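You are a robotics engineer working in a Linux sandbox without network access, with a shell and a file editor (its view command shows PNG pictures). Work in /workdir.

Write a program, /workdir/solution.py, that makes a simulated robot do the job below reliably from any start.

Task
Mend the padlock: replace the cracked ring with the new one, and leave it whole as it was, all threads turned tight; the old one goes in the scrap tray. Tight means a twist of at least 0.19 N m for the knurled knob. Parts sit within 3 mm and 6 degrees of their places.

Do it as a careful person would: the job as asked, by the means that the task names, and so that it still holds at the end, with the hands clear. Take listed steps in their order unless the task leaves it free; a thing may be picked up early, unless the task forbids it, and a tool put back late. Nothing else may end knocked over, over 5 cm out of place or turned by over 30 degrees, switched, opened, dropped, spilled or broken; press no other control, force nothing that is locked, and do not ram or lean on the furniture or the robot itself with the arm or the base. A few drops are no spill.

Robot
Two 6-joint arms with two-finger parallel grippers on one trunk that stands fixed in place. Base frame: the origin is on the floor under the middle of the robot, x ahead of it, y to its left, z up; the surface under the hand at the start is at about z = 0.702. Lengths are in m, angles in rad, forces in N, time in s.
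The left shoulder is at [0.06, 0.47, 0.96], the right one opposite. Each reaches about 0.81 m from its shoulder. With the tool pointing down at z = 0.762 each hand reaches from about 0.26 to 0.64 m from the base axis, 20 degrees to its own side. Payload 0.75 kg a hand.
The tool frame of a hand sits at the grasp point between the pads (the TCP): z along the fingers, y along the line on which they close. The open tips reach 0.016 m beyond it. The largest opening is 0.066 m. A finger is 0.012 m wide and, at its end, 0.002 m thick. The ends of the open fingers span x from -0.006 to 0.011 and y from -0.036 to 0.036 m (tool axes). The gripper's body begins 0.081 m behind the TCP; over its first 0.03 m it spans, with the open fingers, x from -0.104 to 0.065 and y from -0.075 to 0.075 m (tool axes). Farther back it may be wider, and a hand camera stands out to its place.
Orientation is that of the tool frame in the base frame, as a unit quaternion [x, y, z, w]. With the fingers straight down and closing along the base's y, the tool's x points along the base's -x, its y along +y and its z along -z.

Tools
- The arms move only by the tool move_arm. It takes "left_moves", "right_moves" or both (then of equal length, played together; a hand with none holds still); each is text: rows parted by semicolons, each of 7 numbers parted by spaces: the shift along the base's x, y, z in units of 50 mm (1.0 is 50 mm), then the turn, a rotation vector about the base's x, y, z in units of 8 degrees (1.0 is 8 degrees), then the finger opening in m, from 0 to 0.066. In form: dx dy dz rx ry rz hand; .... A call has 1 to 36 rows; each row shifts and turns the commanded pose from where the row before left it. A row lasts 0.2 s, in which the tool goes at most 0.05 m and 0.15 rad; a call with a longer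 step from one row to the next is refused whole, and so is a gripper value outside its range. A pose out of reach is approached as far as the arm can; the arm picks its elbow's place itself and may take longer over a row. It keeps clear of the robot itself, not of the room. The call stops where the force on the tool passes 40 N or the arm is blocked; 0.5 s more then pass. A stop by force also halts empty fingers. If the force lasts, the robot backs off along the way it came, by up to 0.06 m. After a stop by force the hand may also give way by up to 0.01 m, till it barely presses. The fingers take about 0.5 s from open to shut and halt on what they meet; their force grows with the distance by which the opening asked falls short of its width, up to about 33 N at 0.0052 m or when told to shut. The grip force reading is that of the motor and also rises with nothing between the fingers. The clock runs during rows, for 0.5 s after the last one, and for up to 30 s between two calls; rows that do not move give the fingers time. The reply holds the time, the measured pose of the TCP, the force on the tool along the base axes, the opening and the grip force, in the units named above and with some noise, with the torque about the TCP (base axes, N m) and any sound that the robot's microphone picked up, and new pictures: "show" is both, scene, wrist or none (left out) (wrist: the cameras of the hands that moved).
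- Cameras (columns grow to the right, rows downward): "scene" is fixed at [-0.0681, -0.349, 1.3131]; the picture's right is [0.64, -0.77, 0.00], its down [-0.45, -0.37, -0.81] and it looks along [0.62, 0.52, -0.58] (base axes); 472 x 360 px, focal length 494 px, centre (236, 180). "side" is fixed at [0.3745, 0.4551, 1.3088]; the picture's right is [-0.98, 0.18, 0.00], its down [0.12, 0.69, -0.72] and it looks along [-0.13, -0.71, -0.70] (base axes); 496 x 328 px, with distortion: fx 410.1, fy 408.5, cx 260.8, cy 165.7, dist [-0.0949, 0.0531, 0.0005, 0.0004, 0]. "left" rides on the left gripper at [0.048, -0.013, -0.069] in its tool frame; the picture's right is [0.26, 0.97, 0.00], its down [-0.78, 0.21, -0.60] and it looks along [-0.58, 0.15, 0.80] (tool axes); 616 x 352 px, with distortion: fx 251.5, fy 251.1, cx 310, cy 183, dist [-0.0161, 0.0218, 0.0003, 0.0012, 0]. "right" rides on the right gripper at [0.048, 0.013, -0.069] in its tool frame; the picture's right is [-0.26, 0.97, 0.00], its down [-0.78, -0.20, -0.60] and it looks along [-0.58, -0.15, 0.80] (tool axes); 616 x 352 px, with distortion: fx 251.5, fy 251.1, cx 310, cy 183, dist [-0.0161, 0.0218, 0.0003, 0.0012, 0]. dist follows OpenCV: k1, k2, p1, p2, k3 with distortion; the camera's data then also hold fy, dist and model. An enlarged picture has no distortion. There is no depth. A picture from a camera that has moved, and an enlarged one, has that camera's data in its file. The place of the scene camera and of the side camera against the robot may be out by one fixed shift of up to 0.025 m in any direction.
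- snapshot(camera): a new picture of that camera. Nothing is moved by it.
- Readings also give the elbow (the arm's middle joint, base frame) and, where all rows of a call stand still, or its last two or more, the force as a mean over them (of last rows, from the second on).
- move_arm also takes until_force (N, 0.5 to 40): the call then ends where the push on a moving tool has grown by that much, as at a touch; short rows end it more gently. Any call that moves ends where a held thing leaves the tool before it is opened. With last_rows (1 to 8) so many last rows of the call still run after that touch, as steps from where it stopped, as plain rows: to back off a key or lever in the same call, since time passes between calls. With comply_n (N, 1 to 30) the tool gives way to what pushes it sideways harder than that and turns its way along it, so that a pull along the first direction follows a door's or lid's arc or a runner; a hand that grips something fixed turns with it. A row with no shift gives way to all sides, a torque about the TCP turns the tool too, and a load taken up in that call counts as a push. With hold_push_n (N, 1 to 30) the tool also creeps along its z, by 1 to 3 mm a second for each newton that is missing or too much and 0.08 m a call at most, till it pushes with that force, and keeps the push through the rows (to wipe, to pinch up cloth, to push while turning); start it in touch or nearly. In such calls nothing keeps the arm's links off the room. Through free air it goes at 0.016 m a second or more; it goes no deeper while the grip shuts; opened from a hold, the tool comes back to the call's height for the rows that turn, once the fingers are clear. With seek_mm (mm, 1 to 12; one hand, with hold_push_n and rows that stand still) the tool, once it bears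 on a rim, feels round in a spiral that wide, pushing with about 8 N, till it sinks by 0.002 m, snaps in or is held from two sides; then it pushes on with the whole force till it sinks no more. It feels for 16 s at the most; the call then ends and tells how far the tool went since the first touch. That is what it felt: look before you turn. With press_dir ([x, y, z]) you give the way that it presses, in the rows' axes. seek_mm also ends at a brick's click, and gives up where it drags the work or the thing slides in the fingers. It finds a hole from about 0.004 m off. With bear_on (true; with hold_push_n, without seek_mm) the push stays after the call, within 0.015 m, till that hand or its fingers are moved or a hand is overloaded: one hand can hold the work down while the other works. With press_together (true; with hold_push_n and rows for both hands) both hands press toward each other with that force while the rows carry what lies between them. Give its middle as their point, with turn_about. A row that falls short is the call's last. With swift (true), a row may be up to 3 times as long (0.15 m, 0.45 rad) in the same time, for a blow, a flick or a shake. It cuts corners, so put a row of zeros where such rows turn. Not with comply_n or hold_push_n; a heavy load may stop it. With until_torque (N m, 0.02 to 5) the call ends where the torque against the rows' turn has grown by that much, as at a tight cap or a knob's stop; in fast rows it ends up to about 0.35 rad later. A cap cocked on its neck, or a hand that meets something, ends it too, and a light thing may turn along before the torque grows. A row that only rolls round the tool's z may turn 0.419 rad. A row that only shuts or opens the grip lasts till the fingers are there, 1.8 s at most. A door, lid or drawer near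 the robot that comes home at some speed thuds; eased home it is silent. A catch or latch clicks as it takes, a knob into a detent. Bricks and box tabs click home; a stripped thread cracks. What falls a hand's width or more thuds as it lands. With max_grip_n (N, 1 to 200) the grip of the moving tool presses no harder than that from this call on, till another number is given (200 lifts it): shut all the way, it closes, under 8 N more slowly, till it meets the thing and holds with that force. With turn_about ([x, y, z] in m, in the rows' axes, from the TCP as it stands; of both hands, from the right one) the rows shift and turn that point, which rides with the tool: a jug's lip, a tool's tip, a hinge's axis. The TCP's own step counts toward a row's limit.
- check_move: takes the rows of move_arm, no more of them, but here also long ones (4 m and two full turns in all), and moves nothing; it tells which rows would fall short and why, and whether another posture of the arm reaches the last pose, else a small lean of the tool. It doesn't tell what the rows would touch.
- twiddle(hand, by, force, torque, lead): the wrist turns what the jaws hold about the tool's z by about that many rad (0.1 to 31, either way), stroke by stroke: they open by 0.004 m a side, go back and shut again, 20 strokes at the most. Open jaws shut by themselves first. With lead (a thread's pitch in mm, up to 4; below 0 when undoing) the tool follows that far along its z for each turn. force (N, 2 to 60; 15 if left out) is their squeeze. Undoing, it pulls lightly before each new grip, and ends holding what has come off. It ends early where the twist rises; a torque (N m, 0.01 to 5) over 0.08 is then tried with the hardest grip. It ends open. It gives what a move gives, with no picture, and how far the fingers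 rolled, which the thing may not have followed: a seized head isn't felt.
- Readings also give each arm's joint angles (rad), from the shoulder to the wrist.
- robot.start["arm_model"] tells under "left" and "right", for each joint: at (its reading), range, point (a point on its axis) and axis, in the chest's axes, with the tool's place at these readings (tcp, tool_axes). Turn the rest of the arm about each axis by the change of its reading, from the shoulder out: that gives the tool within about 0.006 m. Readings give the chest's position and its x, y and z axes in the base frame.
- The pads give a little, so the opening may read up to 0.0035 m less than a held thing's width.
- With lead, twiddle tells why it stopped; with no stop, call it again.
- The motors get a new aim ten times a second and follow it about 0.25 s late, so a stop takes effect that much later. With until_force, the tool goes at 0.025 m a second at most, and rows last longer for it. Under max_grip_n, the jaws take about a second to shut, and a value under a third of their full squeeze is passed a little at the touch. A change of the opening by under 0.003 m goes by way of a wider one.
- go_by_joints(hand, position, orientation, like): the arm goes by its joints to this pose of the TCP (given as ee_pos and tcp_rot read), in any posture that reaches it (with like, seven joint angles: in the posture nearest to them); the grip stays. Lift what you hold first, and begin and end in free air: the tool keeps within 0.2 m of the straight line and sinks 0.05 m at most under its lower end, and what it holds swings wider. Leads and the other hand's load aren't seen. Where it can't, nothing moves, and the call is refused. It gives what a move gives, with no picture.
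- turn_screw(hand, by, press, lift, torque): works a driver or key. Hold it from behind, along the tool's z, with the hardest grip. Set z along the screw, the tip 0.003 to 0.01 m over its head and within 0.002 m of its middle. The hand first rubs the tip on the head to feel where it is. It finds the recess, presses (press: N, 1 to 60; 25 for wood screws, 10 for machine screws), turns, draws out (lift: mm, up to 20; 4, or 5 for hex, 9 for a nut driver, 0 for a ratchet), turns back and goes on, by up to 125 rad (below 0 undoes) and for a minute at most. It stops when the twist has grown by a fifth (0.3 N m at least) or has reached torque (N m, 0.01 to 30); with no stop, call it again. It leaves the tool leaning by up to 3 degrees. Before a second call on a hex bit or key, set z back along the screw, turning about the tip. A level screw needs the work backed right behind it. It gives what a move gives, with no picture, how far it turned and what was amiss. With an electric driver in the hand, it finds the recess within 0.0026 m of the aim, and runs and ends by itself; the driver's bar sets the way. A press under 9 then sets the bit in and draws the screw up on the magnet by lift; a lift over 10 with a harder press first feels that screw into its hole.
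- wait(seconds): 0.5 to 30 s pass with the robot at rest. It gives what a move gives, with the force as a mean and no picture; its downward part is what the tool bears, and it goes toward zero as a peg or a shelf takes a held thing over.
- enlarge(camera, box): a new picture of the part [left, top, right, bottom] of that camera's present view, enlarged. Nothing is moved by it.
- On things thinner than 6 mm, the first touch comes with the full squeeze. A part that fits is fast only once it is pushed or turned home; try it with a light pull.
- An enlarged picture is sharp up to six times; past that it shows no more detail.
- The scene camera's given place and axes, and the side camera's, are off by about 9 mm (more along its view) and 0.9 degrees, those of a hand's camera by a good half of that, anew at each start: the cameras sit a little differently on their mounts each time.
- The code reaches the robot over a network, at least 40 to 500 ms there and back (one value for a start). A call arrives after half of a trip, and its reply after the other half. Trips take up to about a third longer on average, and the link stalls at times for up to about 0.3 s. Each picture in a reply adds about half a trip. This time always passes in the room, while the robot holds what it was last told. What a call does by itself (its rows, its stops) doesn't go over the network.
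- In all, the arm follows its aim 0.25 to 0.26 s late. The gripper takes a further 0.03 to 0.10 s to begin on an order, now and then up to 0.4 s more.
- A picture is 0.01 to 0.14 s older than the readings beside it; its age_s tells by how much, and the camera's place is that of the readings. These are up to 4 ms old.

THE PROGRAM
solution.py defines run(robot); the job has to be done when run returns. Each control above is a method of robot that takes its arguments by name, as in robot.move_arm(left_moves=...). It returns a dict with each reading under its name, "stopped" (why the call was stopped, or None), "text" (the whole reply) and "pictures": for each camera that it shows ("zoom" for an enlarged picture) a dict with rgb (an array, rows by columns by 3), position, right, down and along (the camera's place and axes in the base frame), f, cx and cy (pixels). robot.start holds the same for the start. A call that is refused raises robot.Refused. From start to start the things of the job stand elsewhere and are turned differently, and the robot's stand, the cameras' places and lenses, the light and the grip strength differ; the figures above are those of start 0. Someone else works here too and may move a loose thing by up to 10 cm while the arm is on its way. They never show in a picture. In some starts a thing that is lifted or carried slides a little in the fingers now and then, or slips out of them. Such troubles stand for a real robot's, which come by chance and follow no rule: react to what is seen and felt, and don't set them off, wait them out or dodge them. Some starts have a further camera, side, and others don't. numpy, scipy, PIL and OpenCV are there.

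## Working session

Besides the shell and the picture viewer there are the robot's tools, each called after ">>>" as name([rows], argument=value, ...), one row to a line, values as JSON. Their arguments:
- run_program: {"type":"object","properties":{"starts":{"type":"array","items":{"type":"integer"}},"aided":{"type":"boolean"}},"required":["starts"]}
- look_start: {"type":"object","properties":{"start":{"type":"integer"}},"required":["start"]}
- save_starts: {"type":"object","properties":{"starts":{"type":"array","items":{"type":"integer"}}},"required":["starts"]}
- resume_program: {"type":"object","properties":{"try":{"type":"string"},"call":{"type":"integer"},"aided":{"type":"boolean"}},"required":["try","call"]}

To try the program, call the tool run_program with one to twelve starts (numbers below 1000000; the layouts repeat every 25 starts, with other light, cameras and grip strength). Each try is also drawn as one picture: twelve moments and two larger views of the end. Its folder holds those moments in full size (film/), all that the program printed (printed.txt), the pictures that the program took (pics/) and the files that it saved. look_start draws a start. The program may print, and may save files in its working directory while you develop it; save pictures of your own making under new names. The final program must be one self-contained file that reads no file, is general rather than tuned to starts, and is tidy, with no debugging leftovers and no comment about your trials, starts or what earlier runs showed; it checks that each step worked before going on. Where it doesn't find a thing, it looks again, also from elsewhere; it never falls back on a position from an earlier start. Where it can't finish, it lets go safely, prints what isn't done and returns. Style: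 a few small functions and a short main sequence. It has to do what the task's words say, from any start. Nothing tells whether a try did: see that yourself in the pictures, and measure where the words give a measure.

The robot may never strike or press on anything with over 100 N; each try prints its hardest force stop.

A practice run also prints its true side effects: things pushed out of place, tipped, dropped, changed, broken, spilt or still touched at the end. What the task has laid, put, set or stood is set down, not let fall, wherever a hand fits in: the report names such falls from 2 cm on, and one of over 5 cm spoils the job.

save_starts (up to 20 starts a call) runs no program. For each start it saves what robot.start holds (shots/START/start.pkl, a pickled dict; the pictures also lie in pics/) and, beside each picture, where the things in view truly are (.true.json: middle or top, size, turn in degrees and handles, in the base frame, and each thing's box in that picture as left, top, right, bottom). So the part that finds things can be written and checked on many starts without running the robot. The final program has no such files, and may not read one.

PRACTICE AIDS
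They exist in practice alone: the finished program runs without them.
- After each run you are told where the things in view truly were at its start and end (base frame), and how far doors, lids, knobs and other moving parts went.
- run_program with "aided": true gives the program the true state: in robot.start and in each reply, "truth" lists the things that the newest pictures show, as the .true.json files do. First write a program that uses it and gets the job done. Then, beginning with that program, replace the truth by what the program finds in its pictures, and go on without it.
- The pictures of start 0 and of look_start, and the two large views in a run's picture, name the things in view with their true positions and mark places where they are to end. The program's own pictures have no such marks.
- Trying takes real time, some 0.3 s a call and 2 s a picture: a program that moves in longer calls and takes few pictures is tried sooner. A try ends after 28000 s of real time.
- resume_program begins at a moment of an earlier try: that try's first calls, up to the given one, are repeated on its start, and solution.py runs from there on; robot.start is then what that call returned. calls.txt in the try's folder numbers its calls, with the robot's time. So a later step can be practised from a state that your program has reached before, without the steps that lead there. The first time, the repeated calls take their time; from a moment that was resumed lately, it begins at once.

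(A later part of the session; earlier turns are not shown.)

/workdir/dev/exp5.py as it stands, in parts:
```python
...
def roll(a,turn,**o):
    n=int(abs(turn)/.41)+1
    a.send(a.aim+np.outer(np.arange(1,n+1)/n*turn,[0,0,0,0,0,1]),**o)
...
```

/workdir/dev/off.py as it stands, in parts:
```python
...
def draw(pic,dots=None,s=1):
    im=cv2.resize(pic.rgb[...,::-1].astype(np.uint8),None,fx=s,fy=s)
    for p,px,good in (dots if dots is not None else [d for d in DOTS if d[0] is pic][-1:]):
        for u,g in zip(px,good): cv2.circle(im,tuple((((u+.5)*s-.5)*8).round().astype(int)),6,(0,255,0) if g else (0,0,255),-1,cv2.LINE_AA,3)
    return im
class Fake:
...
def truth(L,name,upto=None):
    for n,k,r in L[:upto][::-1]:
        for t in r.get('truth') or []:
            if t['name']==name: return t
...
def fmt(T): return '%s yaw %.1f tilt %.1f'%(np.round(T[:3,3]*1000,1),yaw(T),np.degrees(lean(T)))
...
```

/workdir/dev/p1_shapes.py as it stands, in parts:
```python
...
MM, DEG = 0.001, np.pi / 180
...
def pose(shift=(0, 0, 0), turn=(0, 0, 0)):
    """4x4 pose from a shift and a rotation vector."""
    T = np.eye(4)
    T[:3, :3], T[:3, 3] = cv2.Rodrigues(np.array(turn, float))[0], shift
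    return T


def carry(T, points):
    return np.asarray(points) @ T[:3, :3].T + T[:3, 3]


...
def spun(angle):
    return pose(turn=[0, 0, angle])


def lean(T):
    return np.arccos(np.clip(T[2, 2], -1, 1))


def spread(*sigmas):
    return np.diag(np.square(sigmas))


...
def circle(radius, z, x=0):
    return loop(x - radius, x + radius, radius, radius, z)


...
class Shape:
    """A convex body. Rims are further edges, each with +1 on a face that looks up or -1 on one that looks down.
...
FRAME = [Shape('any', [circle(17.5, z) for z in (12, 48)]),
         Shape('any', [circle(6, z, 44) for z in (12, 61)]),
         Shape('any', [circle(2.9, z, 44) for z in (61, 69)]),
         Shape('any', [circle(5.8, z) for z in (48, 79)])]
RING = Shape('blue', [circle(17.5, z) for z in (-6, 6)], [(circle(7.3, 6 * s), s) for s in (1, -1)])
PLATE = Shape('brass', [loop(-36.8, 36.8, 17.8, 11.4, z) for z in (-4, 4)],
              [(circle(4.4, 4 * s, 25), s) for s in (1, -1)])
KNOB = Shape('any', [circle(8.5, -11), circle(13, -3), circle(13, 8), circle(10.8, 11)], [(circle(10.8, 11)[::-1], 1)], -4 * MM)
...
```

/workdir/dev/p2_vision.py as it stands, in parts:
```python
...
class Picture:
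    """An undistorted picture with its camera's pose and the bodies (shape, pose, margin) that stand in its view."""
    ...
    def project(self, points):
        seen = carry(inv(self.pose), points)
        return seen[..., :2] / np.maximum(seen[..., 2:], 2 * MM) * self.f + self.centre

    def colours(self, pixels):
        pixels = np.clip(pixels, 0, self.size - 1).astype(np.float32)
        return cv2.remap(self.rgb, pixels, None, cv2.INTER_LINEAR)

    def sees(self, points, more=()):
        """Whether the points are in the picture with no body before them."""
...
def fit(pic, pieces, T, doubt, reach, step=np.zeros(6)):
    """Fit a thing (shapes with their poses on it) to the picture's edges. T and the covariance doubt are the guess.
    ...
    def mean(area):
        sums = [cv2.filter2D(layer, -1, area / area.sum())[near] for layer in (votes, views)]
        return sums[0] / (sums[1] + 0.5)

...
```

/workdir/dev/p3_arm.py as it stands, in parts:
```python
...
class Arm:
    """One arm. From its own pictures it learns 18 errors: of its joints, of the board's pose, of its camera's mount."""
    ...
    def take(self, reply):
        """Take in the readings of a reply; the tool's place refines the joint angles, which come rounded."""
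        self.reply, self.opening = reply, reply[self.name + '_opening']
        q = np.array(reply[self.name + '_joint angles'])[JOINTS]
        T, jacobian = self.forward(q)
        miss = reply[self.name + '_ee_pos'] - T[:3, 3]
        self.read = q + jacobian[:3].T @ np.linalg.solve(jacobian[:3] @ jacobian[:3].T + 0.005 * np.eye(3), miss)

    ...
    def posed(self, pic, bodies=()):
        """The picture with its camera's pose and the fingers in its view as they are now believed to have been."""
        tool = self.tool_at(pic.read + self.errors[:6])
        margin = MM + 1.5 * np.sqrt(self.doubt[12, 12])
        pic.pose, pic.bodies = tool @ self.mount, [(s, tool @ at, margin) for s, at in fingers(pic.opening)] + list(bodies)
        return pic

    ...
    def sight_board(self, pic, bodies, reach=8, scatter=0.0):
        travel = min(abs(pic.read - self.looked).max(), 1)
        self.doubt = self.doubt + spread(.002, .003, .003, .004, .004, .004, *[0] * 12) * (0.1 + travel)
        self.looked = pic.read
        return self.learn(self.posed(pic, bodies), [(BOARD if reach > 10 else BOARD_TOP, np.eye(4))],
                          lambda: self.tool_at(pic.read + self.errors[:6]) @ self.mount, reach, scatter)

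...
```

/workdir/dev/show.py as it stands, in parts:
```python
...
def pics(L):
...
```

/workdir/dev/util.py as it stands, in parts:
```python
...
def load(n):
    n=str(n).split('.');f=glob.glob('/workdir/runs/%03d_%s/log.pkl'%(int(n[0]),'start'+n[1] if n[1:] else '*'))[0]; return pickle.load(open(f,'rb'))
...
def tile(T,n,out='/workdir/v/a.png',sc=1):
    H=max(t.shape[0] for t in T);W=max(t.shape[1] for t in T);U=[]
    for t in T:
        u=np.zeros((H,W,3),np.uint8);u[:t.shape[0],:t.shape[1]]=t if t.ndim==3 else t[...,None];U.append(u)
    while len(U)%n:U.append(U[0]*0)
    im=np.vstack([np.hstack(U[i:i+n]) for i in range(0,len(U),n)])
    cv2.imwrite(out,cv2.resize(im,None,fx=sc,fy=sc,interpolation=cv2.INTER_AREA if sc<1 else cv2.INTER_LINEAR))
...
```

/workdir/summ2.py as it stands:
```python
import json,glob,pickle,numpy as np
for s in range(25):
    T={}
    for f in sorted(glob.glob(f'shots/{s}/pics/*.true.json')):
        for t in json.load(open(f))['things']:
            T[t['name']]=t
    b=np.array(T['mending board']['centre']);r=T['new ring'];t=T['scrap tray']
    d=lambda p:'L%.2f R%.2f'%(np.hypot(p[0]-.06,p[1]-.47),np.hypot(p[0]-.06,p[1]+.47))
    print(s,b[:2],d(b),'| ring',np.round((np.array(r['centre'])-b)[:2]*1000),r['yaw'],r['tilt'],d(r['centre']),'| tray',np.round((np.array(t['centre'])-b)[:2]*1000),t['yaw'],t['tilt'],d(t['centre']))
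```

```bash
cd /workdir && ls -la --time-style=full-iso runs/007_start7 runs/007_start3 solution.py | head -40; python3 summ2.py; python3 dev/log.py 5.7 | grep -i twiddle | cut -c1-400; cat b6.py | head -40
```

```text
-rw-r--r-- 1 agent agent 31125 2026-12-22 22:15:13.894627607 +0000 solution.py

runs/007_start3:
total 22348
drwxr-xr-x  4 agent agent     4096 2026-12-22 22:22:28.169443922 +0000 .
drwxr-xr-x 19 agent agent     4096 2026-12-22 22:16:02.589461238 +0000 ..
-rw-r--r--  1 agent agent     1964 1970-01-01 00:00:00.000000000 +0000 calls.txt
drwxr-xr-x  2 agent agent     4096 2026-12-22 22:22:28.161443922 +0000 film
-rw-r--r--  1 agent agent  1353763 1970-01-01 00:00:00.000000000 +0000 film.png
-rw-r--r--  1 agent agent 21472419 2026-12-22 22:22:00.437445167 +0000 log.pkl
drwxr-xr-x  2 agent agent     4096 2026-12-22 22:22:00.400605230 +0000 pics
-rw-r--r--  1 agent agent        0 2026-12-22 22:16:02.904651023 +0000 printed.txt
-rw-r--r--  1 agent agent    31125 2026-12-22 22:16:02.594353586 +0000 solution.py

runs/007_start7:
total 22204
drwxr-xr-x  4 agent agent     4096 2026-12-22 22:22:17.133444417 +0000 .
drwxr-xr-x 19 agent agent     4096 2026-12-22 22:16:02.589461238 +0000 ..
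-rw-r--r--  1 agent agent     1901 1970-01-01 00:00:00.000000000 +0000 calls.txt
drwxr-xr-x  2 agent agent     4096 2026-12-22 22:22:17.121444418 +0000 film
-rw-r--r--  1 agent agent  1265872 1970-01-01 00:00:00.000000000 +0000 film.png
-rw-r--r--  1 agent agent 21413863 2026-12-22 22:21:49.357445665 +0000 log.pkl
drwxr-xr-x  2 agent agent     4096 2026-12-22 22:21:49.316343198 +0000 pics
-rw-r--r--  1 agent agent        0 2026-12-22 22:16:02.803992270 +0000 printed.txt
-rw-r--r--  1 agent agent    31125 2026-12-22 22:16:02.491196899 +0000 solution.py
0 [ 0.425 -0.05 ] L0.64 R0.56 | ring [-60.  12.] 169.0 0 L0.59 R0.53 | tray [-17. 103.] -151.0 0 L0.54 R0.63
1 [0.425 0.   ] L0.60 R0.60 | ring [-65. -62.] 83.0 0 L0.61 R0.51 | tray [-107.   63.] 97.0 9 L0.48 R0.59
2 [0.425 0.15 ] L0.49 R0.72 | ring [-6. 71.] -9.0 0 L0.44 R0.78 | tray [-84. -18.] -176.0 0 L0.44 R0.66
3 [0.425 0.1  ] L0.52 R0.68 | ring [ 69. 115.] 10.0 0 L0.50 R0.81 | tray [   0. -115.] -90.0 0 L0.61 R0.58
4 [0.475 0.1  ] L0.56 R0.71 | ring [ 56. 139.] 159.0 0 L0.52 R0.85 | tray [-95. -10.] -53.0 9 L0.50 R0.64
5 [0.425 0.15 ] L0.49 R0.72 | ring [-40. 148.] 3.0 0 L0.37 R0.83 | tray [   0. -115.] -90.0 0 L0.57 R0.62
6 [0.525 0.1  ] L0.59 R0.74 | ring [-98. 226.] -7.0 0 L0.39 R0.88 | tray [-55.  80.] 90.0 0 L0.50 R0.77
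7 [0.425 0.15 ] L0.49 R0.72 | ring [-123.  -51.] 142.0 0 L0.44 R0.62 | tray [   0. -115.] -90.0 0 L0.57 R0.62
8 [ 0.475 -0.05 ] L0.67 R0.59 | ring [-66. 133.] 92.0 0 L0.52 R0.65 | tray [ 21. -97.] -54.0 0 L0.76 R0.54
9 [0.475 0.1  ] L0.56 R0.71 | ring [46. 83.] 106.0 0 L0.54 R0.80 | tray [   0. -115.] -90.0 0 L0.64 R0.62
10 [0.425 0.1  ] L0.52 R0.68 | ring [-64. -35.] -16.0 0 L0.50 R0.61 | tray [-93. 149.] -144.0 9 L0.35 R0.77
11 [0.475 0.05 ] L0.59 R0.67 | ring [ 99. -41.] 26.0 20 L0.69 R0.70 | tray [ -9. 133.] -167.0 0 L0.50 R0.77
12 [0.425 0.1  ] L0.52 R0.68 | ring [-51. 166.] -130.0 0 L0.37 R0.80 | tray [   0. -115.] -90.0 0 L0.61 R0.58
13 [0.425 0.05 ] L0.56 R0.64 | ring [  9. 165.] 127.0 0 L0.45 R0.78 | tray [   0. -115.] -90.0 0 L0.65 R0.55
14 [0.425 0.15 ] L0.49 R0.72 | ring [-79. 116.] 176.0 0 L0.35 R0.79 | tray [ 18. -90.] 13.0 0 L0.56 R0.65
15 [0.425 0.1  ] L0.52 R0.68 | ring [-71.  61.] 143.0 0 L0.43 R0.70 | tray [   0. -115.] -90.0 0 L0.61 R0.58
16 [0.475 0.1  ] L0.56 R0.71 | ring [-45. 113.] 30.0 0 L0.45 R0.78 | tray [-92. -24.] 110.0 10 L0.51 R0.63
17 [0.425 0.1  ] L0.52 R0.68 | ring [ 48. 157.] -142.0 0 L0.46 R0.84 | tray [-102.    6.] -39.0 8 L0.45 R0.63
18 [ 0.475 -0.05 ] L0.67 R0.59 | ring [ 12. 124.] 23.0 0 L0.58 R0.69 | tray [   0. -115.] -90.0 0 L0.76 R0.52
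19 [0.425 0.1  ] L0.52 R0.68 | ring [-94.  99.] 129.0 25 L0.38 R0.72 | tray [  1. -87.] 91.0 0 L0.59 R0.61
20 [0.475 0.05 ] L0.59 R0.67 | ring [  7. 176.] -139.0 30 L0.49 R0.81 | tray [   0. -115.] -90.0 0 L0.68 R0.58
21 [0.475 0.05 ] L0.59 R0.67 | ring [-92.  62.] -57.0 29 L0.48 R0.67 | tray [   0. -115.] -90.0 0 L0.68 R0.58
22 [0.425 0.   ] L0.60 R0.60 | ring [ 48. 112.] -63.0 0 L0.55 R0.71 | tray [-102.   24.] -62.0 8 L0.52 R0.56
23 [0.425 0.   ] L0.60 R0.60 | ring [98. 50.] -119.0 21 L0.63 R0.70 | tray [-60. 133.] -2.0 0 L0.45 R0.68
24 [0.475 0.15 ] L0.52 R0.75 | ring [-130.   81.] 170.0 0 L0.37 R0.76 | tray [ 55. -85.] -180.0 0 L0.62 R0.71
30 twiddle 66.8 l [0.4264, 0.1508, 0.8095] F [-0.27, 0.24, -0.42] M [-0.02, -0.01, 0.01] g 0.0416 0.2 j3 1.49 j6 0.68  ['fingers rolled: -6.301', 'strokes: 4']
33 twiddle 107.2 l [0.4218, 0.1497, 0.8071] F [0.05, 0.08, 0.22] M [-0.02, -0.01, 0.0] g 0.0412 0.1 j3 1.50 j6 0.69  ['fingers rolled: -6.301', 'strokes: 4']
36 twiddle 145.5 l [0.4252, 0.15, 0.8123] F [0.46, -0.2, -0.33] M [-0.03, 0.0, 0.04] g 0.0414 0.0 j3 1.47 j6 0.67  ['fingers rolled: -6.301', 'strokes: 4']
39 twiddle 185.1 l [0.4246, 0.1502, 0.8097] F [0.56, -0.32, -0.36] M [-0.01, 0.02, 0.0] g 0.0407 0.0 j3 1.48 j6 0.67  ['fingers rolled: -6.301', 'strokes: 4']
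exec(open('/workdir/dev/off.py').read())
import time
rng=np.random.default_rng(0)
lock=[(s,np.eye(4),2*MM) for s in FRAME]+[(RING,pose([0,0,.054]),2*MM),(PLATE,pose([.019,0,.065]),2*MM),(KNOB,pose([0,0,.08]),2*MM)];OUT={}
for st in (0,1,4,6,8,11,14,18,19,20,21,23):
    L=load('6.%d'%st);h='left' if sum('left_moves' in k for n,k,r in L)>2 else 'right';a=Arm(Fake(L[0][2]),h);pics=[]
    for n,k,r in L[1:]:
        if n=='move_arm':a.take(r)
        if n=='enlarge':p=Picture(r['pictures']['zoom']);p.read,p.opening=a.read,a.opening;pics.append(p)
    b=np.array(truth(L,'mending board')['centre']);a.sight_fingers(pics[0],16,.006);e0,d0=a.errors,a.doubt;out=[round(NOTES[-1][1]['share'],2)]
    for i in range(5):
        a.errors,a.doubt=e0,d0;NOTES.clear();t=time.time()
        a.rough_board=pose([*(b[:2]+rng.uniform(-.035,.035,2)),.712+rng.uniform(-.01,.01)],[0,0,rng.uniform(-.12,.12)])
        a.sight_board(pics[0],[],25,.025);a.doubt=d0
        for p in pics[:4]: a.sight_board(p,lock,16)
        a.doubt=d0
        for p in pics[:4]: a.sight_board(p,lock)
        out.append('%.2f/%.2f %s'%(NOTES[0][1]['share'],min(k['share'] for n,k in NOTES[-4:]),np.round(a.posed(pics[1]).pose[:3,3]*1000).astype(int)))
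    print(st,*out,round(time.time()-t,1));OUT[st]=(a.errors,a.rough_board,a.doubt)
pickle.dump(OUT,open('dev/cal6.pkl','wb'))
```

```bash
cd /workdir && cat > b10.py <<'EOF'
exec(open('/workdir/dev/off.py').read())
CAL=pickle.load(open('dev/cal6.pkl','rb'))
lock=[(s,np.eye(4),2*MM) for s in FRAME]+[(RING,pose([0,0,.054]),2*MM),(PLATE,pose([.019,0,.065]),2*MM),(KNOB,pose([0,0,.08]),2*MM)];T=[];OUT={}
for st in CAL:
    L=load('6.%d'%st);h='left' if sum('left_moves' in k for n,k,r in L)>2 else 'right';a=Arm(Fake(L[0][2]),h);pics=[]
    for n,k,r in L[1:]:
        if n=='move_arm':a.take(r)
        if n=='enlarge':p=Picture(r['pictures']['zoom']);p.read,p.opening=a.read,a.opening;pics.append(p)
    a.errors,a.rough_board,a.doubt=CAL[st]
    b=np.array(truth(L,'mending board')['centre']);t=truth(L,'new ring');c=np.array(t['centre'])-[b[0],b[1],.712]
    a.sight_board(pics[4],lock);sh=NOTES[-1][1]['share'];pic=a.posed(pics[4],lock)
    G=pose([c[0]+.004,c[1]-.003,.004])
    F=[fit(pic,[(RING,np.eye(4))],G,spread(.01,.01,.008,.3,.3,.001),10,np.r_[x,y,0,0,0,0]) for x in(-.007,0,.007) for y in(-.007,0,.007)]
    s,_,share=max(F,key=lambda f:f[2]);P=G@pose(s[:3],s[3:]);z=a.posed(pics[5],lock)
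    s2,_,share2=fit(z,[(RING,np.eye(4))],P,spread(.003,.003,.003,.1,.1,.001),6);P2=P@pose(s2[:3],s2[3:])
    print(st,'%.2f'%sh,c*1000,t['yaw'],t['tilt'],'|',fmt(P),'%.2f'%share,'|',fmt(P2),'%.2f'%share2,np.round([f[2] for f in F],1))
    P2=P2@spun(np.radians(t['yaw']+90))
    an,zz=np.meshgrid(np.arange(360)*DEG,np.linspace(6,-6,40)*MM);pts=carry(P2,np.dstack([.0175*np.cos(an),.0175*np.sin(an),zz]))
    strip=z.colours(z.project(pts))*z.sees(pts,[(RING,P2,-.5*MM)])[...,None]
    OUT[st]=(z.rgb,z.f,z.centre,z.size,z.pose,z.read,z.opening,P2)
    T.append(np.vstack([draw(z),cv2.resize(np.clip(strip[...,::-1]*1.5,0,255).astype(np.uint8),(616,68))]))
tile(T,3)
EOF
python3 b10.py
```

```text
0 0.92 [-60.  12.   6.] 169.0 0 | [-58.9  14.3   1.1] yaw -0.2 tilt 13.3 0.91 | [-58.   14.7   0.7] yaw -1.9 tilt 19.4 0.67 [0.3 0.9 0.9 0.3 0.9 0.9 0.3 0.4 0.4]
1 0.94 [-65. -62.   6.] 83.0 0 | [-65.7 -61.8   6.1] yaw -0.0 tilt 0.5 0.84 | [-66.1 -61.3   6.8] yaw -0.0 tilt 0.2 0.87 [0.4 0.8 0.8 0.4 0.8 0.8 0.2 0.4 0.4]
4 0.95 [ 56. 139.   6.] 159.0 0 | [ 57.  138.4   3.9] yaw 0.2 tilt 8.2 0.88 | [ 56.  139.2   5.4] yaw 0.0 tilt 2.6 0.92 [0.3 0.9 0.9 0.3 0.9 0.9 0.4 0.4 0.5]
6 0.77 [-98. 226.  -4.] -7.0 0 | [-95.9 225.6  -5.2] yaw 0.0 tilt 3.0 0.91 | [-97.  225.9  -4.4] yaw 0.0 tilt 1.1 0.84 [0.4 0.9 0.9 0.3 0.9 0.9 0.3 0.4 0.2]
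8 0.95 [-66. 133.   6.] 92.0 0 | [-64.3 134.2   3.1] yaw -0.0 tilt 3.0 0.92 | [-64.2 134.7   2.6] yaw -0.0 tilt 3.4 0.75 [0.3 0.9 0.9 0.3 0.9 0.9 0.4 0.4 0.4]
11 0.75 [ 99. -41.   1.] 26.0 20 | [100.8 -40.2  -1.8] yaw 0.1 tilt 18.2 0.89 | [100.5 -40.7  -2.5] yaw 0.1 tilt 18.2 0.79 [0.4 0.9 0.5 0.3 0.9 0.5 0.3 0.4 0.4]
14 0.95 [-79. 116.   6.] 176.0 0 | [-78.5 115.6   4.3] yaw 0.0 tilt 3.6 0.91 | [-79.1 116.3   5.8] yaw 0.0 tilt 1.2 0.95 [0.3 0.9 0.9 0.3 0.9 0.9 0.3 0.4 0.3]
18 0.97 [ 12. 124.   6.] 23.0 0 | [ 13.4 125.4   3.5] yaw -0.0 tilt 2.5 0.89 | [ 14.  125.3   2.3] yaw -0.0 tilt 3.6 0.74 [0.4 0.9 0.9 0.3 0.9 0.9 0.3 0.3 0.3]
19 0.95 [-94.  99.   2.] 129.0 25 | [-93.9  96.8  -6.8] yaw 0.1 tilt 5.2 0.84 | [-94.5  97.7  -2. ] yaw 0.4 tilt 11.2 0.72 [0.4 0.8 0.8 0.3 0.8 0.4 0.3 0.3 0.3]
20 0.92 [  7. 176.   3.] -139.0 30 | [  8.  176.3   0.5] yaw 0.1 tilt 26.3 0.91 | [  7.7 176.3   0.8] yaw -0.1 tilt 28.7 0.68 [0.4 0.6 0.9 0.4 0.8 0.9 0.3 0.3 0.3]
21 0.83 [-92.  62.   3.] -57.0 29 | [-90.8  60.6  -2.2] yaw 0.5 tilt 10.9 0.75 | [-92.1  61.7  -0.8] yaw 0.8 tilt 12.6 0.67 [0.4 0.8 0.8 0.3 0.8 0.8 0.6 0.3 0.3]
23 0.90 [98. 50.  1.] -119.0 21 | [101.1  51.   -2.8] yaw 0.1 tilt 18.8 0.87 | [99.9 50.4 -0.4] yaw 0.1 tilt 21.9 0.66 [0.3 0.5 0.5 0.3 0.9 0.9 0.3 0.3 0.5]
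```

View /workdir/v/a.png

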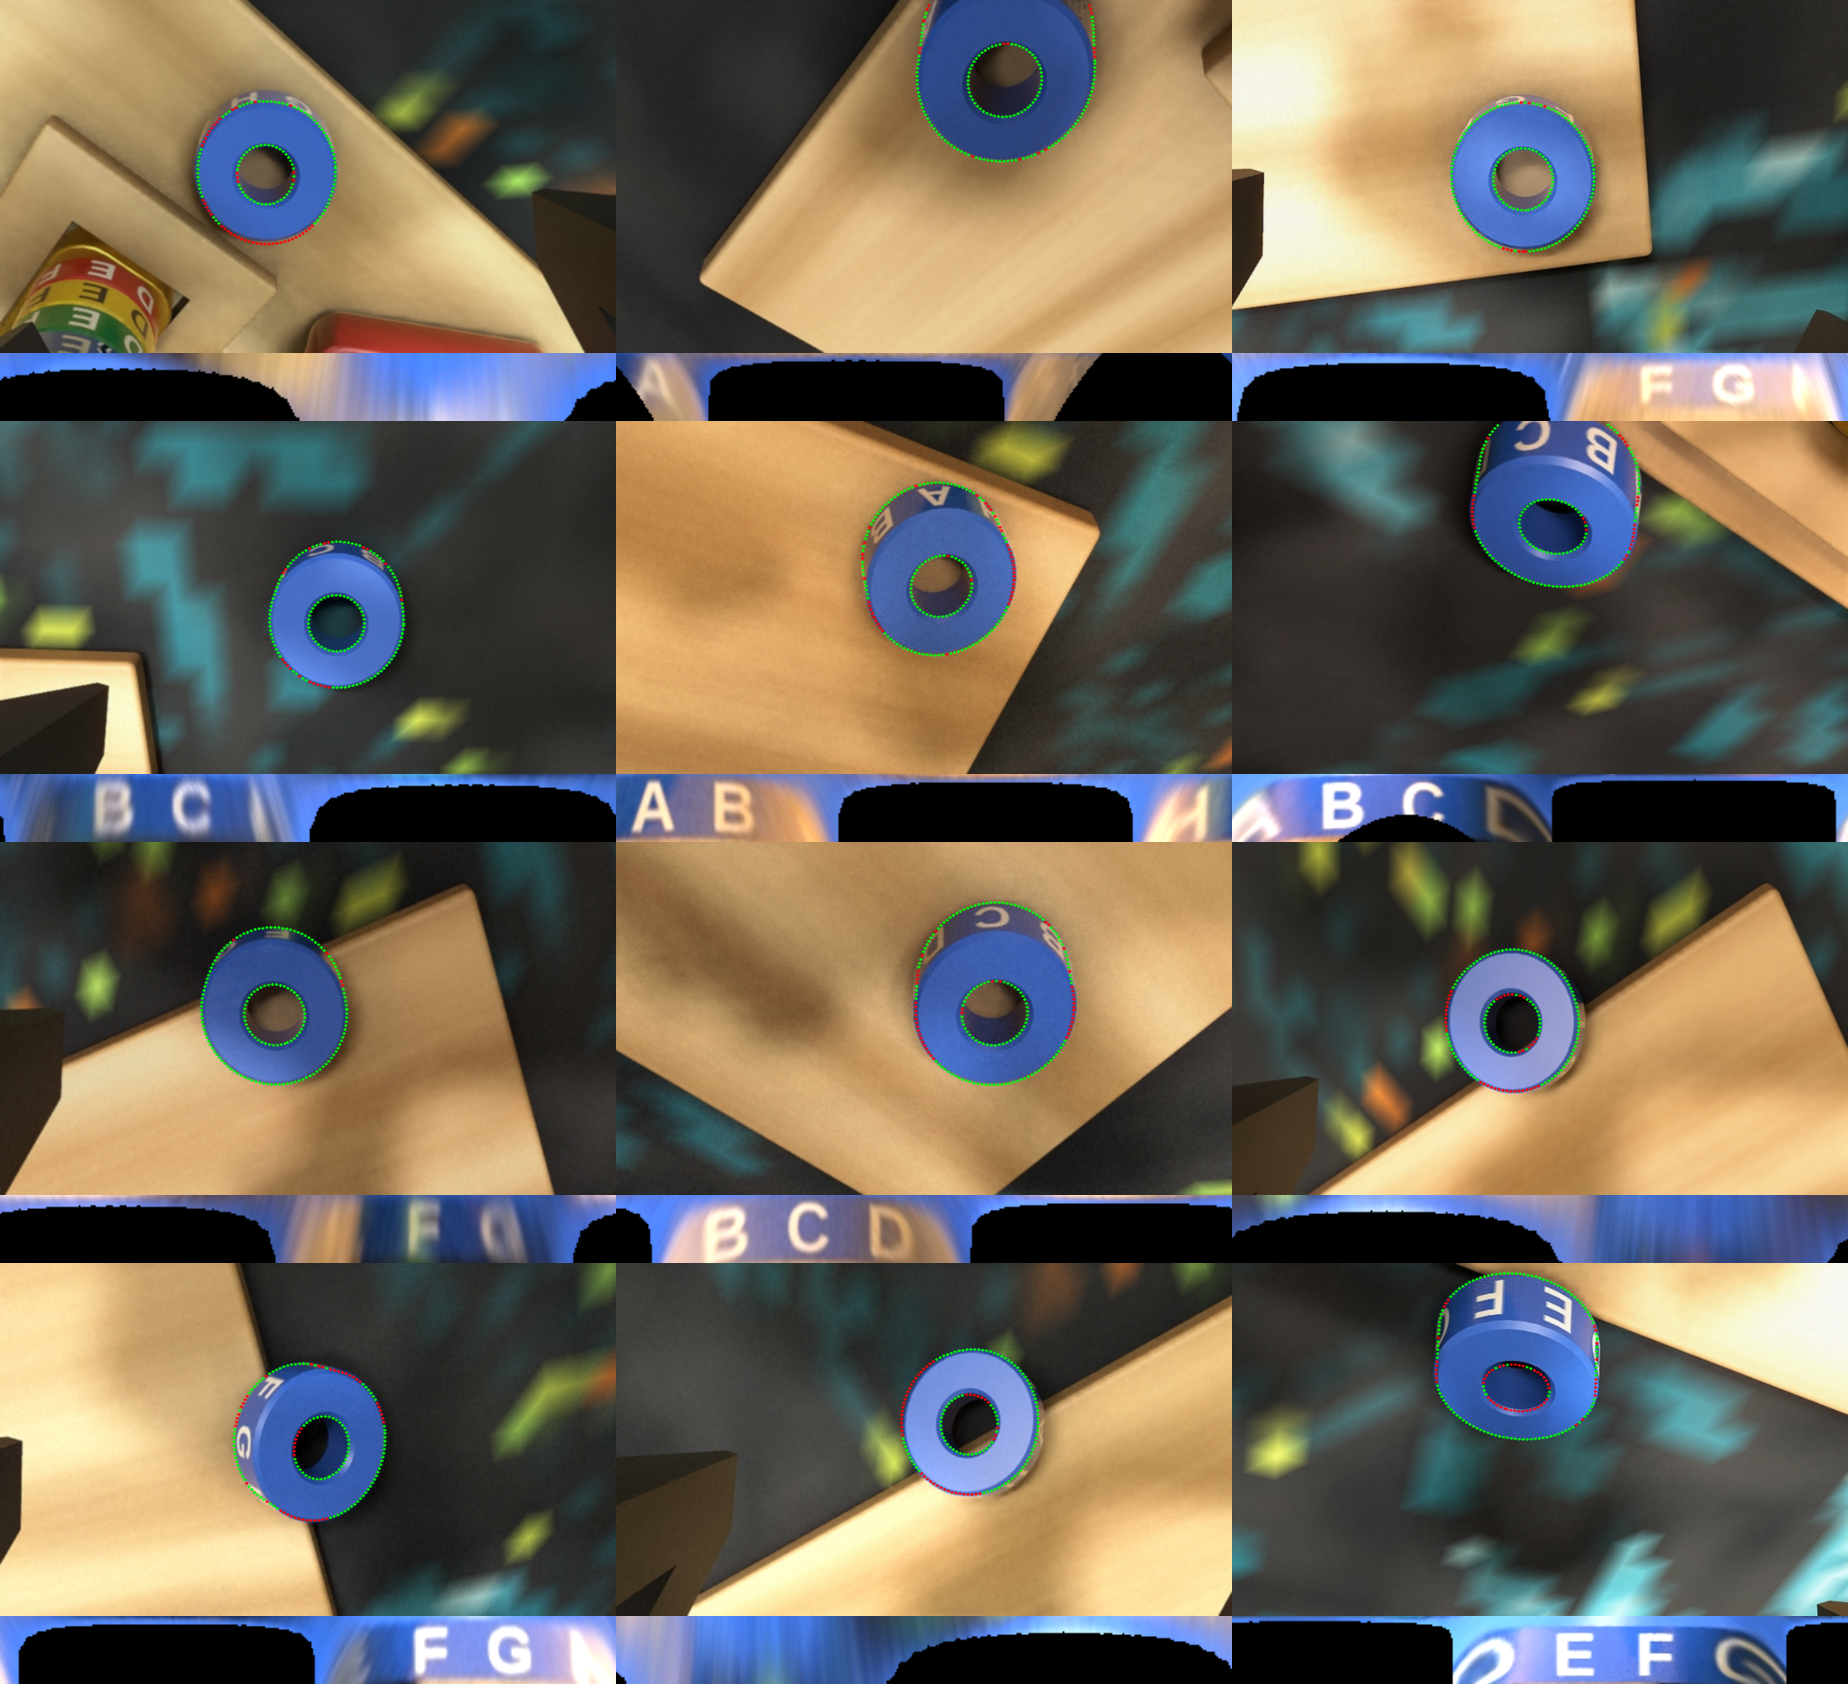

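```bash
cd /workdir && cat > b10.py <<'EOF'
exec(open('/workdir/dev/off.py').read())
CAL=pickle.load(open('dev/cal6.pkl','rb'))
lock=[(s,np.eye(4),2*MM) for s in FRAME]+[(RING,pose([0,0,.054]),2*MM),(PLATE,pose([.019,0,.065]),2*MM),(KNOB,pose([0,0,.08]),2*MM)];T=[];OUT={}
def ring(above=-1,R=17.5,h=7.2,rim=True):
    return Shape('blue',[circle(r,z*s) for r,z in((R,4.8),(R-1.2,6)) for s in(1,-1)],[(circle(r,4.8*s)[::way],s) for r,way in((h,1),(R,-1))[:1+rim] for s in(1,-1)],above)
D=[]
for st in CAL:
    L=load('6.%d'%st);h='left' if sum('left_moves' in k for n,k,r in L)>2 else 'right';a=Arm(Fake(L[0][2]),h);pics=[]
    for n,k,r in L[1:]:
        if n=='move_arm':a.take(r)
        if n=='enlarge':p=Picture(r['pictures']['zoom']);p.read,p.opening=a.read,a.opening;pics.append(p)
    a.errors,a.rough_board,a.doubt=CAL[st]
    b=np.array(truth(L,'mending board')['centre']);t=truth(L,'new ring');c=np.array(t['centre'])-[b[0],b[1],.712]
    a.sight_board(pics[4],lock);D.append((st,t,c,a.posed(pics[4],lock),a.posed(pics[5],lock)))
print(t)
for name,RING in dict(full=ring(),top=ring(.004),full17=ring(R=17.2),top17=ring(.004,R=17.2)).items():
  print(name)
  for st,t,c,pic,z in D:
    G=pose([c[0]+.004,c[1]-.003,.004])
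    F=[fit(pic,[(RING,np.eye(4))],G,spread(.01,.01,.008,.3,.3,.001),10,np.r_[x,y,0,0,0,0]) for x in(-.007,0,.007) for y in(-.007,0,.007)]
    s,_,share=max(F,key=lambda f:f[2]);P=G@pose(s[:3],s[3:])
    s2,_,share2=fit(z,[(RING,np.eye(4))],P,spread(.003,.003,.003,.2,.2,.001),6);P2=P@pose(s2[:3],s2[3:])
    print(st,t['tilt'],'|',np.round((P[:3,3]-c)*1000,1),'%.0f %.2f'%(lean(P)/DEG,share),'|',np.round((P2[:3,3]-c)*1000,1),'%.0f %.2f'%(lean(P2)/DEG,share2))
    if name=='full':T.append(draw(z))
tile(T,3)
EOF
python3 b10.py
```

```text
{'name': 'new ring', 'centre': [0.523, 0.05, 0.713], 'size': [0.035, 0.035, 0.012], 'yaw': -119.0, 'tilt': 21, 'foot_top_z': [0.699, 0.728]}
full
0 0 | [ 1.6  1.6 -3.5] 14 0.93 | [ 0.1  0.1 -0.2] 3 0.70
1 0 | [-0.6  0.3  1.3] 1 0.88 | [-1.2  0.7  2.3] 1 0.87
4 0 | [ 2.2 -1.1 -3.7] 13 0.94 | [ 1.1  0.3 -1.2] 11 0.66
6 0 | [ 1.4 -0.2  0.8] 1 0.91 | [0.4 0.  1.9] 1 0.86
8 0 | [-0.6 -0.4  2. ] 1 0.93 | [-1.1 -0.4  2.8] 0 0.93
11 20 | [ 0.1 -0.7  2. ] 19 0.86 | [-0.7 -1.7  2.6] 20 0.87
14 0 | [ 0.1 -0.   0.5] 1 0.92 | [-0.6  0.6  2.3] 1 0.95
18 0 | [-0.1 -0.3  1.6] 1 0.91 | [-0.3 -1.3  2.3] 0 0.90
19 25 | [  1.2  -3.2 -10.2] 15 0.86 | [-2.  -1.1  1.2] 23 0.72
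20 30 | [-0.   0.9  1.4] 29 0.93 | [-0.8  1.   2.9] 30 0.88
21 29 | [  1.9  -2.4 -10.4] 16 0.86 | [ 0.6 -1.6 -3.6] 24 0.66
23 21 | [-0.2 -0.6  3.1] 20 0.90 | [-0.9 -1.   4.1] 21 0.81
top
0 0 | [-0.1  0.4 -0.2] 3 0.93 | [-0.8 -0.7  2.4] 0 0.87
1 0 | [-0.8  0.4  1.7] 1 0.91 | [-1.2  0.7  2.3] 1 0.89
4 0 | [ 0.7 -0.7 -0.7] 7 0.94 | [-0.4  0.2  2.6] 0 0.97
6 0 | [ 1.1 -0.1  1.5] 3 0.93 | [0.4 0.1 1.8] 1 0.84
8 0 | [-0.4 -0.2  1.6] 1 0.94 | [-0.8 -0.2  2.3] 0 0.97
11 20 | [ 0.3 -0.5  1.7] 19 0.89 | [-0.6 -1.6  2.3] 20 0.93
14 0 | [ 0.2 -0.   0.2] 2 0.91 | [-0.4  0.5  1.9] 0 0.96
18 0 | [-0.  -0.2  1.5] 0 0.94 | [-0.2 -1.1  2. ] 0 0.95
19 25 | [-1.2 -2.6 -3.3] 22 0.85 | [-2.3 -1.   2.1] 24 0.81
20 30 | [0.2 0.9 0.8] 29 0.94 | [-0.7  1.   2.7] 30 0.87
21 29 | [-1.3 -1.7 -0.4] 22 0.86 | [-2.  -0.2  2. ] 20 0.81
23 21 | [ 0.7 -0.3  1.7] 20 0.88 | [-0.3 -0.7  3.2] 21 0.97
full17
0 0 | [ 0.6  0.9 -0.4] 12 0.94 | [ 0.1 -0.   2.5] 14 0.56
1 0 | [-1.7  1.4  3.9] 0 0.88 | [-2.2  1.9  4.7] 1 0.90
4 0 | [ 1.2 -0.7 -0.7] 12 0.95 | [-0.9  0.4  4.7] 1 0.87
6 0 | [ 0.4 -0.1  4. ] 1 0.91 | [-0.7  0.1  5.1] 1 0.86
8 0 | [-1.9 -1.3  4.5] 0 0.93 | [-2.4 -1.4  5.4] 0 0.94
11 20 | [-1.  -1.6  4.4] 19 0.84 | [-2.1 -2.7  5.4] 20 0.93
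14 0 | [-0.8  0.5  3.5] 1 0.93 | [-1.5  1.   5.2] 1 0.94
18 0 | [-1.1 -1.4  4. ] 1 0.93 | [-1.5 -2.5  5. ] 0 0.92
19 25 | [ 0.2 -2.4 -6.6] 16 0.89 | [-1.2 -1.7  1. ] 33 0.63
20 30 | [-0.9  1.1  3.9] 29 0.92 | [-1.8  1.3  5.6] 30 0.89
21 29 | [ 0.9 -2.2 -7.2] 20 0.87 | [-1.9  0.2  0.2] 7 0.55
23 21 | [-1.6 -1.3  5.6] 20 0.90 | [-2.4 -1.7  6.8] 21 0.90
top17
0 0 | [-1.  -0.3  2.8] 3 0.93 | [-1.7 -1.4  5.5] 1 0.85
1 0 | [-1.8  1.5  4. ] 0 0.93 | [-2.2  1.9  4.7] 0 0.92
4 0 | [-0.1 -0.4  1.9] 7 0.94 | [-1.3  0.5  5.6] 0 0.97
6 0 | [0.1 0.  4.4] 3 0.92 | [-0.7  0.2  5. ] 1 0.85
8 0 | [-1.7 -1.2  4.2] 1 0.94 | [-2.2 -1.3  5. ] 0 0.97
11 20 | [-0.9 -1.4  4.1] 19 0.90 | [-1.9 -2.6  4.9] 20 0.94
14 0 | [-0.6  0.4  3. ] 2 0.92 | [-1.3  0.9  4.9] 0 0.95
18 0 | [-1.1 -1.4  4. ] 0 0.95 | [-1.3 -2.3  4.5] 0 0.95
19 25 | [-1.6 -2.1 -1.9] 20 0.88 | [-3.2 -0.2  5.3] 24 0.84
20 30 | [-0.7  1.1  3.4] 28 0.93 | [-1.7  1.3  5.4] 30 0.88
21 29 | [-2.  -1.2  1.6] 21 0.90 | [-2.9  0.3  5.2] 20 0.81
23 21 | [-0.7 -0.9  4.1] 20 0.88 | [-1.8 -1.5  5.8] 21 0.96
```

```bash
cd /workdir && python3 - <<'EOF'
import re
s=open('b10.py').read()
s=s[:s.index("print(t)")]+'''
RING=ring(.004,R=17.7)
def lettering():
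    band=np.zeros((28,360),np.float32)
    for k,letter in enumerate('ABCDEFGH'):
        cv2.putText(band,letter,(45*k+12,24),cv2.FONT_HERSHEY_SIMPLEX,1,1,TH)
    return band
def read_letters(pic,T):
    def detail(band):
        return cv2.GaussianBlur(band,(0,0),1)-cv2.blur(np.tile(band,3),(21,1))[:,360:720]
    angle,z=np.meshgrid(np.arange(360)*DEG,np.linspace(4.1,-4.1,28)*MM)
    outward=np.dstack([np.cos(angle),np.sin(angle),0*z])
    points=carry(T,outward*17.7*MM+z[...,None]*[0,0,1])
    rays=pic.pose[:3,3]-points
    seen=pic.sees(points)&((outward@T[:3,:3].T*rays).sum(2)>0.15*norm(rays,axis=2))
    shown=detail(pic.colours(pic.project(points))[...,CH].mean(2))*seen
    band=detail(lettering());out=[]
    for flip in(0,1):
        for turn in range(360):
            wanted=np.roll(np.rot90(band,2*flip),turn,1)*seen
            out.append(((shown*wanted).sum()/(norm(shown)*norm(wanted)+1e-6),flip,turn))
    return out,seen.sum()/28,shown
for TH,CH in((2,[1]),(3,[1]),(4,[1]),(4,[1,2]),(4,[0,1])):
  print(TH,CH);T=[]
  for st,t,c,pic,z in D:
    G=pose([c[0]+.004,c[1]-.003,.004])
    F=[fit(pic,[(RING,np.eye(4))],G,spread(.01,.01,.008,.3,.3,.001),10,np.r_[x,y,0,0,0,0]) for x in(-.007,0) for y in(0,.007)]
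    s,_,share=max(F,key=lambda f:f[2]);P=G@pose(s[:3],s[3:])
    s2,_,share2=fit(z,[(RING,np.eye(4))],P,spread(.003,.003,.003,.2,.2,.001),6);P2=P@pose(s2[:3],s2[3:])@spun(np.radians(t['yaw']+90))
    out,n,shown=read_letters(z,P2);b=max(out);o=max(x for x in out if x[1]!=b[1] or abs((x[2]-b[2]+180)%360-180)>15)
    print(st,int(n),'%.2f %d %d'%b,'| %.2f %d %d'%o);T.append(np.clip(shown*3+128,0,255).astype(np.uint8))
T.append((lettering()*255).astype(np.uint8));tile(T,1,sc=2)
'''
open('b11.py','w').write(s)
EOF
python3 b11.py | pr -5 -t -w 170
```

```text
2 [1]				  3 [1]				    4 [1]			      4 [1, 2]				4 [0, 1]
0 94 0.71 0 359 | 0.52 0 179	  0 94 0.80 0 359 | 0.60 1 46	    0 94 0.80 0 359 | 0.60 1 46	      0 94 0.81 0 359 | 0.60 1 46	0 94 0.80 0 359 | 0.60 1 46
1 31 0.73 0 359 | 0.55 0 134	  1 31 0.83 0 359 | 0.62 0 134	    1 31 0.83 0 359 | 0.62 0 134      1 31 0.85 0 359 | 0.60 0 134	1 31 0.81 0 359 | 0.63 0 134
4 70 0.65 0 0 | 0.56 0 180	  4 70 0.75 0 359 | 0.65 0 179	    4 70 0.75 0 359 | 0.65 0 179      4 70 0.75 0 359 | 0.65 0 179	4 70 0.74 0 359 | 0.65 0 179
6 93 0.74 0 359 | 0.67 1 45	  6 93 0.84 0 359 | 0.74 1 270	    6 93 0.84 0 359 | 0.74 1 270      6 93 0.84 0 359 | 0.73 1 270	6 93 0.83 0 359 | 0.73 1 270
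8 127 0.67 0 0 | 0.35 0 270	  8 127 0.76 0 0 | 0.38 0 270	    8 127 0.76 0 0 | 0.38 0 270	      8 127 0.77 0 0 | 0.39 0 270	8 127 0.75 0 0 | 0.38 0 270
11 132 0.69 0 357 | 0.53 0 267	  11 132 0.76 0 357 | 0.58 0 267    11 132 0.76 0 357 | 0.58 0 267    11 132 0.76 0 357 | 0.56 0 267	11 132 0.76 0 357 | 0.58 0 267
14 76 0.56 0 0 | 0.50 0 179	  14 76 0.66 0 359 | 0.58 0 179	    14 76 0.66 0 359 | 0.58 0 179     14 76 0.66 0 359 | 0.59 0 179	14 76 0.65 0 0 | 0.60 0 179
18 126 0.74 0 359 | 0.63 1 270	  18 126 0.82 0 359 | 0.69 1 270    18 126 0.82 0 359 | 0.69 1 270    18 126 0.82 0 359 | 0.68 1 270	18 126 0.82 0 359 | 0.70 1 270
19 58 0.34 1 227 | 0.31 1 15	  19 58 0.41 1 226 | 0.37 1 15	    19 58 0.41 1 226 | 0.37 1 15      19 58 0.40 1 226 | 0.38 1 14	19 58 0.41 1 227 | 0.38 1 15
20 123 0.68 0 4 | 0.59 0 184	  20 123 0.77 0 4 | 0.67 0 184	    20 123 0.77 0 4 | 0.67 0 184      20 123 0.77 0 4 | 0.68 0 184	20 123 0.76 0 4 | 0.67 0 184
21 70 0.35 0 151 | 0.30 1 199	  21 70 0.38 0 151 | 0.33 1 199	    21 70 0.38 0 151 | 0.33 1 199     21 70 0.37 0 151 | 0.32 1 199	21 70 0.34 0 151 | 0.31 1 239
23 143 0.68 0 358 | 0.57 0 43	  23 143 0.74 0 358 | 0.61 0 43	    23 143 0.74 0 358 | 0.61 0 43     23 143 0.73 0 358 | 0.59 0 43	23 143 0.74 0 358 | 0.61 0 43
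```

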